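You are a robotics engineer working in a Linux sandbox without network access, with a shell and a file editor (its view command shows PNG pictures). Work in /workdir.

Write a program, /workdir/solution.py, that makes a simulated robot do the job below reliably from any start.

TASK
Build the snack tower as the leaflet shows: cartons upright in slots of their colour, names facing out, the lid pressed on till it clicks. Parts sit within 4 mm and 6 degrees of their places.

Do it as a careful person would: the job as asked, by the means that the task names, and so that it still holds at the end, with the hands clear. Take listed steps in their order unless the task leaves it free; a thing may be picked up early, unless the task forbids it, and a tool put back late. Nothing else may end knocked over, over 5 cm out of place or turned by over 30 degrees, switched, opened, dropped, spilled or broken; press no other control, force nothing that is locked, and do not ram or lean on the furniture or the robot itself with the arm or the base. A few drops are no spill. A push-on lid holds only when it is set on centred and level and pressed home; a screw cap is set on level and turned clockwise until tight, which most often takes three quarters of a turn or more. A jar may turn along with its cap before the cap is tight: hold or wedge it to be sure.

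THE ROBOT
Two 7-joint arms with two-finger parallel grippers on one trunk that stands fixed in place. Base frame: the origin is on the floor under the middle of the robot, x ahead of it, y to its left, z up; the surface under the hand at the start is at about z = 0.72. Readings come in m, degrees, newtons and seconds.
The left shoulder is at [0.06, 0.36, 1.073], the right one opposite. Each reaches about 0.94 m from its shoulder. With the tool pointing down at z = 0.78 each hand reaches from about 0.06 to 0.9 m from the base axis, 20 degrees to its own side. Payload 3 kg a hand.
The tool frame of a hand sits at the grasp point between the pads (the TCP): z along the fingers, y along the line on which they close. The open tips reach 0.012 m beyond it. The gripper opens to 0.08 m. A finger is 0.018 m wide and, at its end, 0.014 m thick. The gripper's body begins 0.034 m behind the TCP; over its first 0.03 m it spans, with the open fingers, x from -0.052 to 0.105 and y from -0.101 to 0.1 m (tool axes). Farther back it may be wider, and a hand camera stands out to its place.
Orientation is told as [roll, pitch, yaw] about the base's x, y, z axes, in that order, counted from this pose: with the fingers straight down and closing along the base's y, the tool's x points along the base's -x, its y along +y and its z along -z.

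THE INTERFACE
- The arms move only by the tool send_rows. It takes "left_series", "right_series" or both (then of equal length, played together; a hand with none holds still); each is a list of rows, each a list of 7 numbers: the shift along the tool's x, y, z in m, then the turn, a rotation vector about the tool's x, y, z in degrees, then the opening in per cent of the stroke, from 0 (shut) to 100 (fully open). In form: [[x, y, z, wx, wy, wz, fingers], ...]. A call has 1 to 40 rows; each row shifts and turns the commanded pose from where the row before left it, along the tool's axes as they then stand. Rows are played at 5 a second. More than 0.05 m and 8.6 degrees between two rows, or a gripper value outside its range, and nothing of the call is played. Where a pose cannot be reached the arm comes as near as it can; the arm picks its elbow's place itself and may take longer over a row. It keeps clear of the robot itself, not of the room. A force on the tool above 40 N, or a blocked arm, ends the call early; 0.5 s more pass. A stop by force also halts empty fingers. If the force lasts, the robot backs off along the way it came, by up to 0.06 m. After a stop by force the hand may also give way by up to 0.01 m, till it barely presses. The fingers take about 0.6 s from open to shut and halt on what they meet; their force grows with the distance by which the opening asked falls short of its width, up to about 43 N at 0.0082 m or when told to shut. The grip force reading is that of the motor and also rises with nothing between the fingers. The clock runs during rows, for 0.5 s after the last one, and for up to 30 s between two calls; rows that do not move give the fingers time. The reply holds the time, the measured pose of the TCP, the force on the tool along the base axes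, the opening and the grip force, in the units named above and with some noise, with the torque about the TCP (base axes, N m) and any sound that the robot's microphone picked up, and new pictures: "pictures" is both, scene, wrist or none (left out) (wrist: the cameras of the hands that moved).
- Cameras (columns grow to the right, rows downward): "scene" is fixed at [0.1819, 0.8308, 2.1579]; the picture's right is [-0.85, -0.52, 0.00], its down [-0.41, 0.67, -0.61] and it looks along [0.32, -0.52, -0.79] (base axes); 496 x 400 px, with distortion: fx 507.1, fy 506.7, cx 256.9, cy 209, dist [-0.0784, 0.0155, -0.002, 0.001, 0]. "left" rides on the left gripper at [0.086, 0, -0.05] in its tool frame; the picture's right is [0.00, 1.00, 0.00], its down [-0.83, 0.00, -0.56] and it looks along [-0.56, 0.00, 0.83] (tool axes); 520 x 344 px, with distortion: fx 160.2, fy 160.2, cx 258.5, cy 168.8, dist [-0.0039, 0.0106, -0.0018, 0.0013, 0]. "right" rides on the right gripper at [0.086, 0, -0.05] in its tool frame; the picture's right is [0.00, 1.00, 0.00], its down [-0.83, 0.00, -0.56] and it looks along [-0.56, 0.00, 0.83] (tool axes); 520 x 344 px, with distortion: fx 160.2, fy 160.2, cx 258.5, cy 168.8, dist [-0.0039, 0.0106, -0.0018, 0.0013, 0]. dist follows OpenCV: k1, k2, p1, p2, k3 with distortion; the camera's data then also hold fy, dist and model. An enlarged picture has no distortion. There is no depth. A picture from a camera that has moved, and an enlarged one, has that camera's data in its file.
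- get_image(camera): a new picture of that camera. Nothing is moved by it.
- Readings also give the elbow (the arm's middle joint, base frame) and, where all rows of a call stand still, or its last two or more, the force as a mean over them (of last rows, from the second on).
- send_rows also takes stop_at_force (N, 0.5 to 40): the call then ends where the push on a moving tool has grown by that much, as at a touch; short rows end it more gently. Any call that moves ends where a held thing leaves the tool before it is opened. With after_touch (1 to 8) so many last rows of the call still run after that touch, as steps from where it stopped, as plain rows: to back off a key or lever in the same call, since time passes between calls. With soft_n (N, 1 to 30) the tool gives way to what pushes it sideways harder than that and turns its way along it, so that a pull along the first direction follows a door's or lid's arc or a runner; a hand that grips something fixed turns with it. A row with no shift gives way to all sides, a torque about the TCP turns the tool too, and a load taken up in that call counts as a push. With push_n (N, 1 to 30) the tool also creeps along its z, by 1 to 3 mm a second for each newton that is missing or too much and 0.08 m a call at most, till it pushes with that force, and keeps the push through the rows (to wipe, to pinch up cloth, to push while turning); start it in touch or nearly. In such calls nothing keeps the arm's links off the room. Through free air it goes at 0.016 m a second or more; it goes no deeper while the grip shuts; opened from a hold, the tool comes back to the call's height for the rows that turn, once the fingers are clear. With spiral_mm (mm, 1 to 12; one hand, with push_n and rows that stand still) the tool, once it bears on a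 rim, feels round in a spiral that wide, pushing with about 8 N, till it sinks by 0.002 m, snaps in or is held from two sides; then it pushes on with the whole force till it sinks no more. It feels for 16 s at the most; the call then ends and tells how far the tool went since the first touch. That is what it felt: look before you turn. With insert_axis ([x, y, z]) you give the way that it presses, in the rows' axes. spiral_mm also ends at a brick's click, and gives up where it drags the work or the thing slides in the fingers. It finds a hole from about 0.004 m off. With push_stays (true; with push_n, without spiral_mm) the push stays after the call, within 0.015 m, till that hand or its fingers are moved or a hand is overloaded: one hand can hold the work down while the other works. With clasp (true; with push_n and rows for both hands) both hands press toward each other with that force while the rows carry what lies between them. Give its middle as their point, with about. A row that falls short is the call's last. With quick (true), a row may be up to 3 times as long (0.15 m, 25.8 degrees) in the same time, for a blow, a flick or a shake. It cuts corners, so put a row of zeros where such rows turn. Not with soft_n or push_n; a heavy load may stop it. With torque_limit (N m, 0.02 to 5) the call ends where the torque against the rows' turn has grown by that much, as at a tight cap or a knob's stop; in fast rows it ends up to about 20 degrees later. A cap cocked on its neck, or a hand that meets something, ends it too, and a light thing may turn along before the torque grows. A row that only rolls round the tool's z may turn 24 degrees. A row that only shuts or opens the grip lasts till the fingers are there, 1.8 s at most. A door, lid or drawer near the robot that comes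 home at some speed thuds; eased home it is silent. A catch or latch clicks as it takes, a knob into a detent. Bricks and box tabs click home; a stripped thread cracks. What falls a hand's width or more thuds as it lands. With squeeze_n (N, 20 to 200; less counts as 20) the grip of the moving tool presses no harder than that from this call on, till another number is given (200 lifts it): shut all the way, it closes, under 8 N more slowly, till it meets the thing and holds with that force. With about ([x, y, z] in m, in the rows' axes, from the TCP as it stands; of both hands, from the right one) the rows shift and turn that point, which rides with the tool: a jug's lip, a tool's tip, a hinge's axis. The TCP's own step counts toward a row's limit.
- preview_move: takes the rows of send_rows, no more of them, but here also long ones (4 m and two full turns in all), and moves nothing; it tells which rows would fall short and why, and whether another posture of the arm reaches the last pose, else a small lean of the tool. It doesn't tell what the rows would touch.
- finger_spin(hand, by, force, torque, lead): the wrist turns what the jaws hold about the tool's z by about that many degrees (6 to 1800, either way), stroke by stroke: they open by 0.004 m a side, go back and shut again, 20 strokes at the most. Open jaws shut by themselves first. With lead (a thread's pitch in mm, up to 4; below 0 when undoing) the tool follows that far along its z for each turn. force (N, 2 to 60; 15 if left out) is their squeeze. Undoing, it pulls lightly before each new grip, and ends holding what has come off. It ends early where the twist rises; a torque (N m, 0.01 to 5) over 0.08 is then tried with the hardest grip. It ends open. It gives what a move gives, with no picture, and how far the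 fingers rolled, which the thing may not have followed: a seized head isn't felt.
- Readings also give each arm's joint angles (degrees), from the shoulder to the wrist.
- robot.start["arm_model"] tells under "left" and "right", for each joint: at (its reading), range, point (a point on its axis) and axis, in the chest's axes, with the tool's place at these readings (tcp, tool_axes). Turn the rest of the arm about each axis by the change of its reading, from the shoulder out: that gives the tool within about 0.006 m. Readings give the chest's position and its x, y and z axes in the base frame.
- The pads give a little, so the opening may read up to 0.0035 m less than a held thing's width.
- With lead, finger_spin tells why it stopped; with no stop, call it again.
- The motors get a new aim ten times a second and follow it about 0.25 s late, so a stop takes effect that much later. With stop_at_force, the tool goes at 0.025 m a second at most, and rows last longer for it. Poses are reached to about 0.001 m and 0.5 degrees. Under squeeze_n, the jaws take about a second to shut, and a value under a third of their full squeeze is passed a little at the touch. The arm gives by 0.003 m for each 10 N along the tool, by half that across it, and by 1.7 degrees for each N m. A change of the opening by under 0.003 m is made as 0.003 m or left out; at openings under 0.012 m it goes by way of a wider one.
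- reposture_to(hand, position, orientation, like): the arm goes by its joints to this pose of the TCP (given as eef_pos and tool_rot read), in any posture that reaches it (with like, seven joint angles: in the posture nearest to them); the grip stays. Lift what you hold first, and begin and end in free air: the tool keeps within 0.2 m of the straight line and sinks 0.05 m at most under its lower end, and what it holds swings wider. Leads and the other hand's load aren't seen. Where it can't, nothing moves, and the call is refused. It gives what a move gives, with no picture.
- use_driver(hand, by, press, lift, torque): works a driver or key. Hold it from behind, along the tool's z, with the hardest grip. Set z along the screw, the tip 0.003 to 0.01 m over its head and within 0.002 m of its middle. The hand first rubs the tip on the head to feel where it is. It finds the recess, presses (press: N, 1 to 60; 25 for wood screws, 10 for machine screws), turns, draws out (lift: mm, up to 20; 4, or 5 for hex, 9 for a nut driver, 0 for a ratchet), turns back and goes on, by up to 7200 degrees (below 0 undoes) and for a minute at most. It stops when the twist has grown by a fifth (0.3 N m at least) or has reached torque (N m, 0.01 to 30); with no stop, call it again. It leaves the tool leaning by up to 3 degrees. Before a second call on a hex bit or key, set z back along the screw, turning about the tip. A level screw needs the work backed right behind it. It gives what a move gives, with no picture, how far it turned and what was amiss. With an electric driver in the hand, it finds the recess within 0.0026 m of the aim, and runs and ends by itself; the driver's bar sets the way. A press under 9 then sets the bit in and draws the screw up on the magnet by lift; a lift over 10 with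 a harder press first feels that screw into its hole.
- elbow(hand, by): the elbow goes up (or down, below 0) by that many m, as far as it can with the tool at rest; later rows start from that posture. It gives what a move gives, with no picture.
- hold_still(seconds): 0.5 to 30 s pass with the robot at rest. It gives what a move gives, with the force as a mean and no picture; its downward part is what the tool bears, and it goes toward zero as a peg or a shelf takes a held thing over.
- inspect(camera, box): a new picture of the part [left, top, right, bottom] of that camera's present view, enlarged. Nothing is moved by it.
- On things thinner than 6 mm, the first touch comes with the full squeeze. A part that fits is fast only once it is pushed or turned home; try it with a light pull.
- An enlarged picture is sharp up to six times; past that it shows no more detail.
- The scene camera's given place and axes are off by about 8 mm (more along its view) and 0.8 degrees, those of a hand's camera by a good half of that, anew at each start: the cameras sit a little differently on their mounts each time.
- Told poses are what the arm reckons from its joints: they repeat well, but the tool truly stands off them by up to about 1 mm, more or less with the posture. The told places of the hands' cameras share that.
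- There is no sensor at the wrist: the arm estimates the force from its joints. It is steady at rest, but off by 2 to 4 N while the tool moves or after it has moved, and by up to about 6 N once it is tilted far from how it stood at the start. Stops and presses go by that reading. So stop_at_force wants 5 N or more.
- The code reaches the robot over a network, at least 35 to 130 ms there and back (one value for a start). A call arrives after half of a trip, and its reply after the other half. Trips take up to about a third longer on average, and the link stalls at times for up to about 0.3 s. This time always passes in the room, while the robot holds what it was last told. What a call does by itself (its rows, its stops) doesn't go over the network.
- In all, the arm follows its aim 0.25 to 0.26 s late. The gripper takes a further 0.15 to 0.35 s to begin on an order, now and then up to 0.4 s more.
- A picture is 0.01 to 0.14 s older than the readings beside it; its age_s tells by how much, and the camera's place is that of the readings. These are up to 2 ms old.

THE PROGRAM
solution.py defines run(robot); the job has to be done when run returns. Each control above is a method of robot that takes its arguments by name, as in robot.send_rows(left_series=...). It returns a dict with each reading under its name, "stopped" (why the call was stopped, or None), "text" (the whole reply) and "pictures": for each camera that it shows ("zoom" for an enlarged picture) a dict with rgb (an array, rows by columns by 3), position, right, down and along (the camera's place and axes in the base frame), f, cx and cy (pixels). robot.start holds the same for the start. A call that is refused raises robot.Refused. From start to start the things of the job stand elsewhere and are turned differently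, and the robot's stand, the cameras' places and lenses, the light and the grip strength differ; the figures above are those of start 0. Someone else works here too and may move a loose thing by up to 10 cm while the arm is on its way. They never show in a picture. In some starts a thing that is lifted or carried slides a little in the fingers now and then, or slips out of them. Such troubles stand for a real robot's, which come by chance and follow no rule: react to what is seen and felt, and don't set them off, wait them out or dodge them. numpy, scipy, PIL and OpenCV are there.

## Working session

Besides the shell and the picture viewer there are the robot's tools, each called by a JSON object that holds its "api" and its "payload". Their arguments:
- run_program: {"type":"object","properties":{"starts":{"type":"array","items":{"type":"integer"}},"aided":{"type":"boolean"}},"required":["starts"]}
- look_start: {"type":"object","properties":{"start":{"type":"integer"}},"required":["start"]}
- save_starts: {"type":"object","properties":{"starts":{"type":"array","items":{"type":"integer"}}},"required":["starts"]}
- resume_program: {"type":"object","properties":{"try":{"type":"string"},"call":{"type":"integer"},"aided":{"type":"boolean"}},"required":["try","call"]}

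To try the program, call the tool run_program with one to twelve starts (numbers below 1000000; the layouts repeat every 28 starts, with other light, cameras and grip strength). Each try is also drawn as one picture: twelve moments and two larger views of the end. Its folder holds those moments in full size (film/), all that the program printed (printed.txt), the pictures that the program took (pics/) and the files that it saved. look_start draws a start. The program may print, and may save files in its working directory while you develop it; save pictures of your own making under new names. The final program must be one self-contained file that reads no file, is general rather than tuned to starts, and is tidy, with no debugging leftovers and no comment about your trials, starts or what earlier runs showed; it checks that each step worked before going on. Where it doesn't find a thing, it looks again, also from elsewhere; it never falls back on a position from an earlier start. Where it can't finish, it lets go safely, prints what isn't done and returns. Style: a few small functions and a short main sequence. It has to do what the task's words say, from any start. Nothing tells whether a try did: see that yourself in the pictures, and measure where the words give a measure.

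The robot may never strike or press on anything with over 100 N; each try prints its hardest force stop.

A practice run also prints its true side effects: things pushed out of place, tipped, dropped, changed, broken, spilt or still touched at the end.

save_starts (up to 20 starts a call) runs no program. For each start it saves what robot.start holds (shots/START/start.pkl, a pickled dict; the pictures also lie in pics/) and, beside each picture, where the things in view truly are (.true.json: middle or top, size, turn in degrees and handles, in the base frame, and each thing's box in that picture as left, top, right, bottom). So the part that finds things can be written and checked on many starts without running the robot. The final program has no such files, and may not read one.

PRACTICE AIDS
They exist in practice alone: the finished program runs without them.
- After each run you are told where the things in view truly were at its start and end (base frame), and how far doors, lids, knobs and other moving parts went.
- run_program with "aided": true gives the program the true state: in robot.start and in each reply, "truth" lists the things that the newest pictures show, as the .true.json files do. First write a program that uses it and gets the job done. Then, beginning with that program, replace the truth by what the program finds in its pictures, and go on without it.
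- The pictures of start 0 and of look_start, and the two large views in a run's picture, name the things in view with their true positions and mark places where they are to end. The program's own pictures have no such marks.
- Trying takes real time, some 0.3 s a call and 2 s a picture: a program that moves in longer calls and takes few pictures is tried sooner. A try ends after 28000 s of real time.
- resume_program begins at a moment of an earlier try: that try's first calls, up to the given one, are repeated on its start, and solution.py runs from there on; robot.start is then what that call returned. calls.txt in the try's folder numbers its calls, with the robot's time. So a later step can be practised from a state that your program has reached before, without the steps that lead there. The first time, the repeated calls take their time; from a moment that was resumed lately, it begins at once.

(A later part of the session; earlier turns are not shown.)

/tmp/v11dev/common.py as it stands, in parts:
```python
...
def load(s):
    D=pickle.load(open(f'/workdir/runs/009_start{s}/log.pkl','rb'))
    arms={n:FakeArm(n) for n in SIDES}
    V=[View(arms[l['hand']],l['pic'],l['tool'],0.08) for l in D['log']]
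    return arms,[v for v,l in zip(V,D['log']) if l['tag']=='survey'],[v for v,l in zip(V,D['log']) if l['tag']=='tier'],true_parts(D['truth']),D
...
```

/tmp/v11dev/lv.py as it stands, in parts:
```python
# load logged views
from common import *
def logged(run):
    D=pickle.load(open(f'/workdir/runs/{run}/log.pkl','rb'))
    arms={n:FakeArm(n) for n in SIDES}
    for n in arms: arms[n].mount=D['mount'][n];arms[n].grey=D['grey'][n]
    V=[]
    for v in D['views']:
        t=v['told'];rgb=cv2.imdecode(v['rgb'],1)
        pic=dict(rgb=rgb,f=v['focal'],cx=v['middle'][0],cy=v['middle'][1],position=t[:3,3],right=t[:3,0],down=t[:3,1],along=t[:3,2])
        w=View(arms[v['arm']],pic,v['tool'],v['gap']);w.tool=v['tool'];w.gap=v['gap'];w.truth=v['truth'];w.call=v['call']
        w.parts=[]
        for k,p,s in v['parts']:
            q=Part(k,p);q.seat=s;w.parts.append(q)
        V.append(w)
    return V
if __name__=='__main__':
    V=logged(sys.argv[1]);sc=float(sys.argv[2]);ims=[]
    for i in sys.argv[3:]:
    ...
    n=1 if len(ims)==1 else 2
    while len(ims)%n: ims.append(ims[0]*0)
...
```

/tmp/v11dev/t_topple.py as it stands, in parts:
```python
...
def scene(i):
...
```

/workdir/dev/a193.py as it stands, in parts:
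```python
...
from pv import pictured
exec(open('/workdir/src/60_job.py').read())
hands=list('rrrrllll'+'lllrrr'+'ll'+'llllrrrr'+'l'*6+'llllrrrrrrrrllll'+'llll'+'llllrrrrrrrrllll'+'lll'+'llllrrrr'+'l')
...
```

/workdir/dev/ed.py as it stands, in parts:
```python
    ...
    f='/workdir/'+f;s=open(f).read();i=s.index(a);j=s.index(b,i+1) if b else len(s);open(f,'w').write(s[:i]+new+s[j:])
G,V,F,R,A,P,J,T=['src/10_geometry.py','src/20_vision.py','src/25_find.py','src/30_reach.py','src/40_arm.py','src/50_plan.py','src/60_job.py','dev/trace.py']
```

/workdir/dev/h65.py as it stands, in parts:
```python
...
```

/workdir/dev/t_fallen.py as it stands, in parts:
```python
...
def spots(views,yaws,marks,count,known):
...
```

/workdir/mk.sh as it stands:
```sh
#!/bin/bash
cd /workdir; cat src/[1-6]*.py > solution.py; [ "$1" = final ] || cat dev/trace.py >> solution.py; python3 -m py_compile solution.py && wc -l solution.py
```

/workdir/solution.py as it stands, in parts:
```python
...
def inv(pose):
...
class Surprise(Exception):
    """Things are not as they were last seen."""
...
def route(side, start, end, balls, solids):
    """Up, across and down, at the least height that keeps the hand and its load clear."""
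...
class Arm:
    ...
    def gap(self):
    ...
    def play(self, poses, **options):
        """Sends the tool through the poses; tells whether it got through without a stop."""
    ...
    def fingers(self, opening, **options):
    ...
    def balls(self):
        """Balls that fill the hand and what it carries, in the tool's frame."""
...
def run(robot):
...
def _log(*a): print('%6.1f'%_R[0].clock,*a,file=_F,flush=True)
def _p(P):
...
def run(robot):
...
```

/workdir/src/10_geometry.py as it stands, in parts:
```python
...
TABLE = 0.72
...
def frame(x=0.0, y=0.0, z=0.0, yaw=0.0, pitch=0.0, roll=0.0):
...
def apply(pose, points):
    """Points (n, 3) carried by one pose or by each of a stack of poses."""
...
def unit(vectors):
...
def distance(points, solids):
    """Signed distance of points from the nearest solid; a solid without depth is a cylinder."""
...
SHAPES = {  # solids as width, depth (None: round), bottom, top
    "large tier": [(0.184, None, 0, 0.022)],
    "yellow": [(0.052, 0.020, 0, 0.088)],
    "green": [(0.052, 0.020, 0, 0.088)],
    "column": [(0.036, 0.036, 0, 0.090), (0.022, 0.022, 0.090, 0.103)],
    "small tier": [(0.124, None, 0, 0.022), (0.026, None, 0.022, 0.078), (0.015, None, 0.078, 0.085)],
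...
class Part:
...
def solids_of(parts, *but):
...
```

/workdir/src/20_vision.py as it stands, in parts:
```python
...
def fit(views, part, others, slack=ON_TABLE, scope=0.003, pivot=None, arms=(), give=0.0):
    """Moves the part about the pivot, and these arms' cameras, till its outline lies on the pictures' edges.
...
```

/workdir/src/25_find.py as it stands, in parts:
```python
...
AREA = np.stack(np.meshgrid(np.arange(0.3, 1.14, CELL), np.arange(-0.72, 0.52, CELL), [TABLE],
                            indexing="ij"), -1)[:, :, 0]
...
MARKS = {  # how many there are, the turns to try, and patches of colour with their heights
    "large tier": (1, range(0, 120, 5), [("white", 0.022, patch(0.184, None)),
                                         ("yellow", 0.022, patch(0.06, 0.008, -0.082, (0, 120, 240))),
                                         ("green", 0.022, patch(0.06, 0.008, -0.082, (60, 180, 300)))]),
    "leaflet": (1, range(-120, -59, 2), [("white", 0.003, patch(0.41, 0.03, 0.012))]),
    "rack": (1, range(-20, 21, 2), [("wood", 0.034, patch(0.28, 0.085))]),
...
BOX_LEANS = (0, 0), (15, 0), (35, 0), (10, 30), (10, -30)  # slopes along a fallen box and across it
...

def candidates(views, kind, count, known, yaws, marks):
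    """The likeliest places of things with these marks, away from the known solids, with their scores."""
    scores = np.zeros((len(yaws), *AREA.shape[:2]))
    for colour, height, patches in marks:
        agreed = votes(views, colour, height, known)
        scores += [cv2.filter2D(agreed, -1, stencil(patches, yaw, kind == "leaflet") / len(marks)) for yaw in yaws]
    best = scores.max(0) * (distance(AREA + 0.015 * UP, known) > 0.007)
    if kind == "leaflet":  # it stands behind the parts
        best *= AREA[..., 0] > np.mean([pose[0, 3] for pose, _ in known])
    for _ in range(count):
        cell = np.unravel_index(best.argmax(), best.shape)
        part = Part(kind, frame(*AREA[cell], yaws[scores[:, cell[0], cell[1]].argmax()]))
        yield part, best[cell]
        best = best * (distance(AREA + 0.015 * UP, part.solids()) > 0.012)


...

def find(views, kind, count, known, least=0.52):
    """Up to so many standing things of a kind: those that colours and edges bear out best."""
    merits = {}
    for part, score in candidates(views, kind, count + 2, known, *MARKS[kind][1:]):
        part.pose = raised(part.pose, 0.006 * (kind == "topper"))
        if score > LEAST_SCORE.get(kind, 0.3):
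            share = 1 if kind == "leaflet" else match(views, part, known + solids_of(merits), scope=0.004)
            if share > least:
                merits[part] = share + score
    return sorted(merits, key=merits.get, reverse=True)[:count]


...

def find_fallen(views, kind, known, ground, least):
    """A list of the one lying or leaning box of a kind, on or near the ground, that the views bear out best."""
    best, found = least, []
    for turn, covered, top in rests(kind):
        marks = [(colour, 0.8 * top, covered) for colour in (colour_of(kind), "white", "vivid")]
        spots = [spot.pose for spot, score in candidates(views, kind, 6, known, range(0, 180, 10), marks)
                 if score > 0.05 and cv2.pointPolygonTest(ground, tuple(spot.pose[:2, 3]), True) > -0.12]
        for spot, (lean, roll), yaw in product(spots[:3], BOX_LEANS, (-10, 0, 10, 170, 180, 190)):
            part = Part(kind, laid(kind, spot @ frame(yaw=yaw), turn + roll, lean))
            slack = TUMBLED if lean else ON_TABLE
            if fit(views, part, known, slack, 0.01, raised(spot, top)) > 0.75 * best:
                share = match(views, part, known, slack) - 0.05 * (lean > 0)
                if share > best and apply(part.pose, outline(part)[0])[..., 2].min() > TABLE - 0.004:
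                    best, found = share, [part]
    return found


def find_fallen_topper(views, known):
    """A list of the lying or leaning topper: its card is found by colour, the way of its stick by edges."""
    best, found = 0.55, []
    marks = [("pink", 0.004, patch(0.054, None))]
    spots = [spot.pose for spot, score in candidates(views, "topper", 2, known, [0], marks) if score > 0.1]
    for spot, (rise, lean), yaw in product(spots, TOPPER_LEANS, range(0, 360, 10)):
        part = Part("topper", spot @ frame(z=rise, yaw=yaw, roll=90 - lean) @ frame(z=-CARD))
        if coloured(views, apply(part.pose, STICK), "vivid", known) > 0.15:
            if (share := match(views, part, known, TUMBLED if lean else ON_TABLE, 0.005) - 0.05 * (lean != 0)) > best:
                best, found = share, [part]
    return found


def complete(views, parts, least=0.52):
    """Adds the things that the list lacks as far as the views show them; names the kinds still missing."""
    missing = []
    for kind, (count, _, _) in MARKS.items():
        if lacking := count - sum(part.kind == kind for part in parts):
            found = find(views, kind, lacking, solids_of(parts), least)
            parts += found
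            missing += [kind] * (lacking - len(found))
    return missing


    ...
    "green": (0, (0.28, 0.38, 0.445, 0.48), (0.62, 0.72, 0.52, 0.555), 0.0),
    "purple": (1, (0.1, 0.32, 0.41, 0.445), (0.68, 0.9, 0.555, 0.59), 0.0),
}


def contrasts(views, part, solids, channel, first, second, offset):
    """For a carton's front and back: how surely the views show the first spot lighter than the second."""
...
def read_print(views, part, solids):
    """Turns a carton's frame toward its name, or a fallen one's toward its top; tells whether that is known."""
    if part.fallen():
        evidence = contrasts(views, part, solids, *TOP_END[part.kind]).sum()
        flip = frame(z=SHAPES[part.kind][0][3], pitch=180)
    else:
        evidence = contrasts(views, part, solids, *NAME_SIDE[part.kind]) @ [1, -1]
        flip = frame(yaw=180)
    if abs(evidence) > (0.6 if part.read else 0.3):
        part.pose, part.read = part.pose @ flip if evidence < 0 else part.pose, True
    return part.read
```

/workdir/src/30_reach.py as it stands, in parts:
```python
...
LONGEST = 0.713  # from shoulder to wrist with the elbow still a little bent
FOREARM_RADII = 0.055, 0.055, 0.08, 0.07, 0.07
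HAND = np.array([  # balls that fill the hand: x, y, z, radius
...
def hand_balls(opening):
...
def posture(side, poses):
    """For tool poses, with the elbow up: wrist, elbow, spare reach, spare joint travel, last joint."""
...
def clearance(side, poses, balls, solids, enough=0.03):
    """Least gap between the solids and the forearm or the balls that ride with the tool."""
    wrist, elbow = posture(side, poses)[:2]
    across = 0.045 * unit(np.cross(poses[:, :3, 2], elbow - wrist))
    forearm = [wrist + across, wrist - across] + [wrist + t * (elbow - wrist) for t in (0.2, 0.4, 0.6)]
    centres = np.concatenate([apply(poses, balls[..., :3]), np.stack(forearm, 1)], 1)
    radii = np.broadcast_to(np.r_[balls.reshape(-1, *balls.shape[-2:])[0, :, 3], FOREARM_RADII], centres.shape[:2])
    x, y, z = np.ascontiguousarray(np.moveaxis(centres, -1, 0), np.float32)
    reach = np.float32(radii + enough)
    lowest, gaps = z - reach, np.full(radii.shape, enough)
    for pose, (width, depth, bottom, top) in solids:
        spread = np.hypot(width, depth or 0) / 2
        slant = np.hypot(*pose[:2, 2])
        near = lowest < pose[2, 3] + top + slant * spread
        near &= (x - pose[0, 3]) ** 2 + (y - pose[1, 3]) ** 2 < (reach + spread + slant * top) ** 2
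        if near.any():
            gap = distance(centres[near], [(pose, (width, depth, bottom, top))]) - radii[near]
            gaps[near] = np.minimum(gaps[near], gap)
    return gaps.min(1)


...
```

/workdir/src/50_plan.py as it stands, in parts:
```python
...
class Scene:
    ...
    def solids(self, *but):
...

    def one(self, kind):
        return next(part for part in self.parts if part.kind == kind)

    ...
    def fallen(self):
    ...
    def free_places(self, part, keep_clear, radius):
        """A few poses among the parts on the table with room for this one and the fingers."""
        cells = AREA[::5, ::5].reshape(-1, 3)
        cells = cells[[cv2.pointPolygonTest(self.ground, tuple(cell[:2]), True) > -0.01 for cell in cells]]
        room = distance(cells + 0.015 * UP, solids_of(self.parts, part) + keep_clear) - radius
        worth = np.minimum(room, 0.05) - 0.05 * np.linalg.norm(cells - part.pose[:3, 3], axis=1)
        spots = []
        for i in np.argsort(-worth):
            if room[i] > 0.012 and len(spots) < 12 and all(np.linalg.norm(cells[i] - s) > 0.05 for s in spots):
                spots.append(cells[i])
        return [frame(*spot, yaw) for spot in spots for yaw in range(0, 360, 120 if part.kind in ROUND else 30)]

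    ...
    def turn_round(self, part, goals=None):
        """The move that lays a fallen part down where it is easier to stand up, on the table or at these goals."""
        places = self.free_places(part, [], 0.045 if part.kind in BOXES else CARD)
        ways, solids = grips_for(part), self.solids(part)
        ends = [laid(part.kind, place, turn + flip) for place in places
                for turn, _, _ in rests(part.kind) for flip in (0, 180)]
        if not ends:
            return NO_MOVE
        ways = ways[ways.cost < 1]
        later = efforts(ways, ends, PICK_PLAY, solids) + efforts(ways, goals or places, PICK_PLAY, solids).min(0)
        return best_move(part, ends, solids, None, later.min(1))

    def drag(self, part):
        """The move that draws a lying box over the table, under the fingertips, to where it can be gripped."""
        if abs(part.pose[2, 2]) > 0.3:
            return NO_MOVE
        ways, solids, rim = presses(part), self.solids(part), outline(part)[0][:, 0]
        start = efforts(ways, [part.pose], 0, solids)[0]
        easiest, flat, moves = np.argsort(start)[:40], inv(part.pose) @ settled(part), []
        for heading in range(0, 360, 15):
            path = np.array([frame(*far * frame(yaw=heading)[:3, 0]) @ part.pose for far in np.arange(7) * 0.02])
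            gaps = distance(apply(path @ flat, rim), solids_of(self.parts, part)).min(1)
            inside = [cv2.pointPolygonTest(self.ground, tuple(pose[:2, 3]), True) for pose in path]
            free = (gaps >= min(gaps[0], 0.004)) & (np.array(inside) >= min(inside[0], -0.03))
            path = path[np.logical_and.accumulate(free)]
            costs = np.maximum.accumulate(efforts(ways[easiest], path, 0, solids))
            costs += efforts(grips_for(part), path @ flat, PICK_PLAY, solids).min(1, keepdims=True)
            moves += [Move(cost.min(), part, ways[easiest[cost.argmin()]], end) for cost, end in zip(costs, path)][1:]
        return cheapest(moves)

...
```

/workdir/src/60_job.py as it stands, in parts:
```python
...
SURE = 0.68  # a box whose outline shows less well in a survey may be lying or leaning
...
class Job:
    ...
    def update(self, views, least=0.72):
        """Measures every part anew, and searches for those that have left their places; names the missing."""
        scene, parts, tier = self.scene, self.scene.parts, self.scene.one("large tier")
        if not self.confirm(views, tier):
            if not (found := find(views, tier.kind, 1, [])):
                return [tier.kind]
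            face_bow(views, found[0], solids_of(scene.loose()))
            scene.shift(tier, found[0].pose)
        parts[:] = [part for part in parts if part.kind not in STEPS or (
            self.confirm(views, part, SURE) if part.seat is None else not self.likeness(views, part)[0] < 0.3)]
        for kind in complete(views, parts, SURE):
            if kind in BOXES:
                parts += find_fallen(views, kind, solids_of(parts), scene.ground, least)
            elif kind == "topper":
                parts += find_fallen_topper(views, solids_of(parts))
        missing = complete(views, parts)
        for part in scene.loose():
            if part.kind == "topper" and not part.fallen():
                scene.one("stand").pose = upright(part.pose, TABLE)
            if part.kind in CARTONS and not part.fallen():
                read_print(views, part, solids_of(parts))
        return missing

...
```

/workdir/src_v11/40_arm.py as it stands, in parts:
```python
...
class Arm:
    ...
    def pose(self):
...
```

```bash
cd /workdir/dev && cat > l66.py <<'E'
from h65 import *
for run,call,side,pos in(('066_start16',130,1,None),('066_start16',156,1,(0.7244,-0.1199,0.7525)),('066_start7',109,-1,(0.6723,-0.2101,0.7372)),('066_start7',140,-1,(0.6741,-0.2112,0.7369))):
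    v=[v for v in logged(run) if v.call>call][0];P=v.tool.copy()
    if pos is None: pos=eval([l for l in open(f'/workdir/runs/{run}/log.txt') if '!call 133' in l][0].split('] ')[1].split(' gap')[0]+']')
    P[:3,3]=pos;w,e=posture(side,P[None])[:2];print(run,v.call,pos,'wrist',w.round(3),'elbow',e.round(3))
    across=.045*unit(np.cross(P[None,:3,2],e-w));C=np.vstack([w+across,w-across]+[w+t*(e-w) for t in(.2,.4,.6)])
    B=hand_balls(v.gap)
    for p in v.parts:
        if p.fallen(): continue
        g=distance(C,p.solids())-FOREARM_RADII;h=distance(apply(P,B[:,:3]),p.solids())-B[:,3]
        if min(g.min(),h.min())<.04: print('  ',p.kind,p.pose[:2,3].round(3),(g*1000).round(),'hand %.0f'%(h.min()*1000),B[h.argmin()])
    print('   table',((apply(P,B[:,:3])[:,2]-B[:,3]).min()-TABLE).round(4),C.round(3).tolist())
E
python3 l66.py; grep -A3 -E "^ *133" ../runs/066_start16/calls.txt | head -5 | cut -c1-300
```

```text
066_start16 131 [0.7281, -0.1239, 0.7542] wrist [[ 0.594 -0.036  0.911]] elbow [[0.321 0.167 1.109]]
   large tier [0.705 0.03 ] [145.  96. 136. 202. 263.] hand 22 [-0.003   -0.03865 -0.015    0.0095 ]
   small tier [ 0.734 -0.257] [224. 195. 257. 343. 419.] hand 28 [-0.006   0.088  -0.0475  0.0135]
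   lid [ 0.584 -0.122] [153.  86. 150. 224. 291.] hand 27 [-0.039 -0.004 -0.056  0.014]
   yellow [0.547 0.006] [ 90.  24.  63. 118. 179.] hand 76 [ 0.    -0.083 -0.096  0.021]
   table 0.0215 [[0.624, -0.024, 0.942], [0.563, -0.048, 0.881], [0.539, 0.005, 0.951], [0.484, 0.045, 0.99], [0.43, 0.086, 1.03]]
066_start16 157 (0.7244, -0.1199, 0.7525) wrist [[ 0.592 -0.033  0.912]] elbow [[0.321 0.168 1.114]]
   large tier [0.705 0.03 ] [146.  95. 138. 204. 266.] hand 18 [-0.003  -0.0383 -0.015   0.0095]
   small tier [ 0.734 -0.257] [227. 199. 260. 346. 423.] hand 27 [-0.006   0.088  -0.0475  0.0135]
   lid [ 0.585 -0.122] [154.  88. 153. 227. 295.] hand 24 [-0.039  0.004 -0.056  0.014]
   yellow [0.548 0.006] [ 89.  22.  64. 121. 183.] hand 69 [ 0.    -0.083 -0.096  0.021]
   table 0.0198 [[0.623, -0.022, 0.943], [0.561, -0.044, 0.881], [0.538, 0.007, 0.952], [0.483, 0.047, 0.993], [0.429, 0.087, 1.033]]
066_start7 111 (0.6723, -0.2101, 0.7372) wrist [[ 0.737 -0.33   0.916]] elbow [[ 0.386 -0.345  1.091]]
   large tier [ 0.705 -0.071] [184. 199. 191. 242. 292.] hand 8 [0.003   0.03925 0.005   0.007  ]
   lid [ 0.573 -0.229] [191. 167. 153. 180. 216.] hand 9 [ 0.003   -0.03925  0.005    0.007  ]
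   table 0.0032 [[0.747, -0.293, 0.94], [0.727, -0.367, 0.893], [0.667, -0.333, 0.951], [0.597, -0.336, 0.986], [0.526, -0.339, 1.021]]
066_start7 141 (0.6741, -0.2112, 0.7369) wrist [[ 0.741 -0.33   0.916]] elbow [[ 0.386 -0.345  1.083]]
   large tier [ 0.705 -0.071] [184. 199. 190. 239. 288.] hand 9 [0.003   0.03805 0.005   0.007  ]
   lid [ 0.573 -0.229] [193. 169. 153. 177. 211.] hand 12 [ 0.003   -0.03805  0.005    0.007  ]
   table 0.003 [[0.751, -0.293, 0.94], [0.732, -0.367, 0.892], [0.67, -0.333, 0.949], [0.599, -0.336, 0.983], [0.528, -0.339, 1.016]]
133 374.2 s send_rows
134 375.6 s send_rows
135 377.9 s send_rows
136 384.9 s send_rows
```

```bash
cd /workdir && python3 - <<'E'
def sub(p,a,b):
    s=open(p).read();assert s.count(a)==1,(a,s.count(a));open(p,'w').write(s.replace(a,b))
F='src/25_find.py';P='src/50_plan.py';J='src/60_job.py';R='src/30_reach.py'
sub(F,'''def candidates(views, kind, count, known, yaws, marks):
    """The likeliest places of things with these marks, away from the known solids, with their scores."""''','''def candidates(views, kind, count, known, yaws, marks, region=True):
    """The likeliest places in the region of things with these marks, away from the known solids, with their scores."""''')
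sub(F,"best = scores.max(0) * (distance","best = scores.max(0) * region * (distance")
sub(F,"def find(views, kind, count, known, least=0.52):","def find(views, kind, count, known, least=0.52, region=True):")
sub(F,"known, *MARKS[kind][1:]):","known, *MARKS[kind][1:], region):")
sub(F,'''def find_fallen(views, kind, known, ground, least):
    """A list of the one lying or leaning box of a kind, on or near the ground, that the views bear out best."""''','''def find_fallen(views, kind, known, region, least):
    """A list of the one lying or leaning box of a kind that the views bear out best."""''')
sub(F,'''        spots = [spot.pose for spot, score in candidates(views, kind, 6, known, range(0, 180, 10), marks)
                 if score > 0.05 and cv2.pointPolygonTest(ground, tuple(spot.pose[:2, 3]), True) > -0.12]
        for spot, (lean, roll), yaw in product(spots[:3], BOX_LEANS''','''        spots = [spot.pose for spot, score in candidates(views, kind, 3, known, range(0, 180, 10), marks, region)
                 if score > 0.05]
        for spot, (lean, roll), yaw in product(spots, BOX_LEANS''')
sub(F,"def find_fallen_topper(views, known):","def find_fallen_topper(views, known, region):")
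sub(F,'2, known, [0], marks) if','2, known, [0], marks, region) if')
sub(F,"def complete(views, parts, least=0.52):","def complete(views, parts, least=0.52, region=True):")
sub(F,"solids_of(parts), least)","solids_of(parts), least, region)")
sub(F,'''0.555, 0.59), 0.0),
}
''','''0.555, 0.59), 0.0),
}
BARCODE = (1, (0.17, 0.40, 0.57, 0.65), (0.17, 0.40, 0.72, 0.81), 0.0)  # all that shows well on purple's pale back
''')
sub(F,'''        flip = frame(z=SHAPES[part.kind][0][3], pitch=180)
''','''        flip = frame(z=SHAPES[part.kind][0][3], pitch=180)
        if part.kind == "purple":
            bars = [contrasts(views, Part(part.kind, pose), solids, *BARCODE) for pose in (part.pose, part.pose @ flip)]
            evidence += np.maximum(bars, 0).sum(1) @ [3, -3]
''')
sub(P,'''    def one(self, kind):''','''    def within(self, points):
        """How far the points lie within the ground that the parts stood on at first."""
        return np.apply_along_axis(lambda point: cv2.pointPolygonTest(self.ground, tuple(point[:2]), True), -1, points)

    def one(self, kind):''')
sub(P,"cells[[cv2.pointPolygonTest(self.ground, tuple(cell[:2]), True) > -0.01 for cell in cells]]","cells[self.within(cells) > -0.01]")
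sub(P,"[cv2.pointPolygonTest(self.ground, tuple(pose[:2, 3]), True) for pose in path]","self.within(path[:, :3, 3])")
sub(P,"(np.array(inside) >= ","(inside >= ")
sub(P,"self.free_places(part, [], 0.045","self.free_places(part, [] if part.read else part.solids(), 0.045")
sub(J,"        for kind in complete(views, parts, SURE):","        region = scene.within(AREA) > -0.14\n        for kind in complete(views, parts, SURE, region):")
sub(J,"scene.ground, least)","region, least)")
sub(J,"find_fallen_topper(views, solids_of(parts))","find_fallen_topper(views, solids_of(parts), region)")
sub(J,"        missing = complete(views, parts)\n","        missing = complete(views, parts, region=region)\n")
sub(R,"FOREARM_RADII = 0.055, 0.055, 0.08","FOREARM_RADII = 0.055, 0.055, 0.055, 0.08")
sub(R,'''    across = 0.045 * unit(np.cross(poses[:, :3, 2], elbow - wrist))
    forearm = [wrist + across, wrist - across] + [wrist + t * (elbow - wrist) for t in (0.2, 0.4, 0.6)]''','''    across = unit(np.cross(poses[:, :3, 2], elbow - wrist))
    forearm = [wrist + out * across for out in (0.045, -0.045, -0.08)]
    forearm += [wrist + t * (elbow - wrist) for t in (0.2, 0.4, 0.6)]''')
E
cd dev; export OMP_NUM_THREADS=1; sed -i 's/\[w+across,w-across\]/[w+across,w-across,w-across*.08\/.045]/' l66.py; python3 l66.py | grep yellow
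(cd /tmp/v11dev; python3 t_stress.py "range(0,28)" 0 > s11.txt 2>&1 &); python3 t_stress.py "range(0,28)" 0 > s12.txt 2>&1; sleep 20; wc -l s12.txt /tmp/v11dev/s11.txt; diff <(sed 's/ ([0-9]*s)//' /tmp/v11dev/s11.txt) <(sed 's/ ([0-9]*s)//' s12.txt); ls ../runs/066_start16/film | head -20
```

```text
   yellow [0.547 0.006] [ 90.  24.  10.  63. 118. 179.] hand 76 [ 0.    -0.083 -0.096  0.021]
   yellow [0.548 0.006] [ 89.  22.   9.  64. 121. 183.] hand 69 [ 0.    -0.083 -0.096  0.021]
  28 s12.txt
  28 /tmp/v11dev/s11.txt
  56 total
1,7c1,7
< 0 0 DRAG[-45. -20.]-20 g-ASIDE:l30/3.0 p-ASIDE:r0/1.1
< 1 1 DRAG[-75.  20.]-40 p-ASIDE:r5/3.8 p-ASIDE:r20/52.3
< 2 2 p-ASIDE:r25/10.1
< 3 3 g-ASIDE:l30/3.1 p-ASIDE:r10/2.9
< 4 4 p-ASIDE:r25/4.7
< 5 5 p-ASIDE:l10/1.0 p-ASIDE:r25/4.8
< 6 6 DRAG[-30. -40.]0 p-ASIDE:r10/1.5
---
> 0 0 DRAG[-45. -20.]-20 g-ASIDE:l30/3.0 p>1:r40/5.9
> 1 1 DRAG[-75.  20.]-40 p-ASIDE:r0/3.9 p-ASIDE:r35/54.3
> 2 2 p-ASIDE:r30/52.4
> 3 3 g-ASIDE:l30/3.1 p-ASIDE:r40/4.3
> 4 4 p-ASIDE:r50/5.4
> 5 5 p-ASIDE:l10/1.0 p-ASIDE:r30/5.5
> 6 6 DRAG[-30. -40.]0 p-ASIDE:r10/1.5 p-ASIDE:r35/4.5
9,10c9,10
< 8 8 DRAG[-45.   0.]0 p-ASIDE:r0/0.8 p-ASIDE:r35/5.3
< 9 9 DRAG[-75.   0.]0 c-ASIDE:r0/0.0 p-ASIDE:r10/5.8
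---
> 8 8 DRAG[-45.   0.]0 p-ASIDE:r10/1.4 p-ASIDE:r40/6.7
> 9 9 DRAG[-75.   0.]0 c-ASIDE:r0/0.0 p-ASIDE:r20/8.6
17c17
< 16 16 p-ASIDE:r0/5.2
---
> 16 16 p-ASIDE:r30/51.3
19,20c19,20
< 18 18 DRAG[-30.  20.]-40 p-ASIDE:r0/2.3 p-ASIDE:r30/4.6
< 19 19 p-ASIDE:r20/4.0
---
> 18 18 DRAG[-60. -20.]40 p-ASIDE:r10/1.5 p-ASIDE:r35/4.7
> 19 19 p-ASIDE:r20/4.1
24c24
< 23 23 DRAG[-30.   0.]-40 g-ASIDE:l10/1.8 p-ASIDE:r40/6.3
---
> 23 23 DRAG[-30.   0.]60 p-ASIDE:r45/6.5
26c26
< 25 25 p-ASIDE:r0/55.6
---
> 25 25 p-ASIDE:r30/61.0
00_0s.png
01_28s.png
02_57s.png
03_97s.png
04_132s.png
05_191s.png
06_228s.png
07_307s.png
08_385s.png
09_480s.png
10_565s.png
11_730s.png
```

```bash
cd /workdir && python3 - <<'E'
def sub(p,a,b):
    s=open(p).read();assert s.count(a)==1,(a,s.count(a));open(p,'w').write(s.replace(a,b))
R='src/30_reach.py'
sub(R,"FOREARM_RADII = 0.055, 0.055, 0.055, 0.08","FOREARM_RADII = 0.055, 0.055, 0.08")
sub(R,'''    across = unit(np.cross(poses[:, :3, 2], elbow - wrist))
    forearm = [wrist + out * across for out in (0.045, -0.045, -0.08)]
    forearm += [wrist + t * (elbow - wrist) for t in (0.2, 0.4, 0.6)]''','''    across = 0.045 * unit(np.cross(poses[:, :3, 2], elbow - wrist))
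    forearm = [wrist + across, wrist - across] + [wrist + t * (elbow - wrist) for t in (0.2, 0.4, 0.6)]''')
E
diff src_v11/30_reach.py src/30_reach.py; cd dev; export OMP_NUM_THREADS=1
cat > m66.py <<'E'
from h65 import *
exec(open('/workdir/src/60_job.py').read())
for run in('066_start20','066_start24','066_start16','065_start193','037_start48','026_start56'):
    o=[]
    for v in [v for v in logged(run) if v.focal>300]:
        for p in v.parts:
            if p.kind=='purple' and p.fallen() and len(o)<24 and fit([v],p,solids_of(v.parts,p))>.55:
                r=[]
                for start in(p.pose,p.pose@frame(z=.07,pitch=180)):
                    q=Part('purple',start);ok=read_print([v],q,solids_of(v.parts));r.append('?' if not ok else '+' if np.allclose(q.pose,p.pose) else '-')
                o.append(''.join(r))
    print(run,*o)
V=logged('066_start5');sc=scene('066_start5',46);job=Job.__new__(Job);job.scene=sc
print(job.update([v for v in V if 45<v.call<=64]),[(p.kind,p.pose[:3,3].round(3),p.fallen()) for p in sc.parts if p.kind=='yellow'])
E
python3 m66.py
```

```text
92c92
<             gap[free] = np.minimum(gap[free], clearance(sides[free], raised(poses[free], height), balls, solids, 0.014))
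---
>             gap[free] = np.minimum(gap[free], clearance(sides[free], above(poses[free], height), balls, solids, 0.014))
066_start20 ?? ++ ++ ++ ?? ++ ?? ++ ++ ++ ++ ++ ++ ++ ++ ++ ++ ++ ++ ++ ++ ++ ++ ++
066_start24 ++ ++ ++ ++ ++ ++ ?? ++ ?? ++ ?? ++ ?? ++ ?? ++ ?? ++ ?? ++ ?? ++ ?? ++
066_start16 ++ ++
065_start193 -- ++
037_start48 -- -- ++ ++ ++
026_start56 -- ++
[] [('yellow', array([0.494, 0.072, 0.72 ]), np.False_), ('yellow', array([0.531, 0.183, 0.72 ]), np.False_), ('yellow', array([ 0.596, -0.078,  0.74 ]), np.True_)]
```

```bash
cd /workdir && grep -h "left the tool" runs/0[3-6]*/printed.txt | grep -o "row [0-9]*" | sort -k2 -n | uniq -c | tr '\n' ';'; cat > dev/mkslip.py <<'E'
# builds a practice program whose fingers open now and then on the way, to test the recovery
import subprocess,sys
subprocess.run('/workdir/mk.sh')
open('/workdir/solution.py','a').write('''
_D={'n':0,'next':False}
_take=Job.take
def _take2(self,move):
    rng=_D.setdefault('rng',np.random.default_rng(int(_R[0].start['left_eef_pos'][0]*1e4)+%s))
    arm=_take(self,move);_D['next']=_D['n']<4 and rng.random()<(.1+.02*self.moves) and not move.part.fallen();return arm
Job.take=_take2
_travel=Arm.travel
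def _travel2(self,end,solids):
    if self.load and _D['next']:
        _D['next']=False;_D['n']+=1;way=route(self.side,self.aim,end,self.balls(),solids);k=min(int(_D['rng'].choice([2,3,3,4,4,5,6,8,11])),len(way)-3)
        self.play(way[:max(k,1)]);o=self.opening;self.fingers(self.gap()+.006);self.play([self.aim]*3);self.fingers(o)
        _log('DROP',self.load.kind,_p(self.pose()@inv(self.hold)));raise Surprise('DROP '+self.load.kind)
    _travel(self,end,solids)
Arm.travel=_travel2
'''%sys.argv[1])
E
python3 dev/mkslip.py 0
```

```text
     40 row 4;      7 row 5;      1 row 7;      1 row 8;      2 row 9;      3 row 12;      1 row 13;      1 row 14;      1 row 16;      1 row 19;      1 row 22;      1 row 26;1688 solution.py
```

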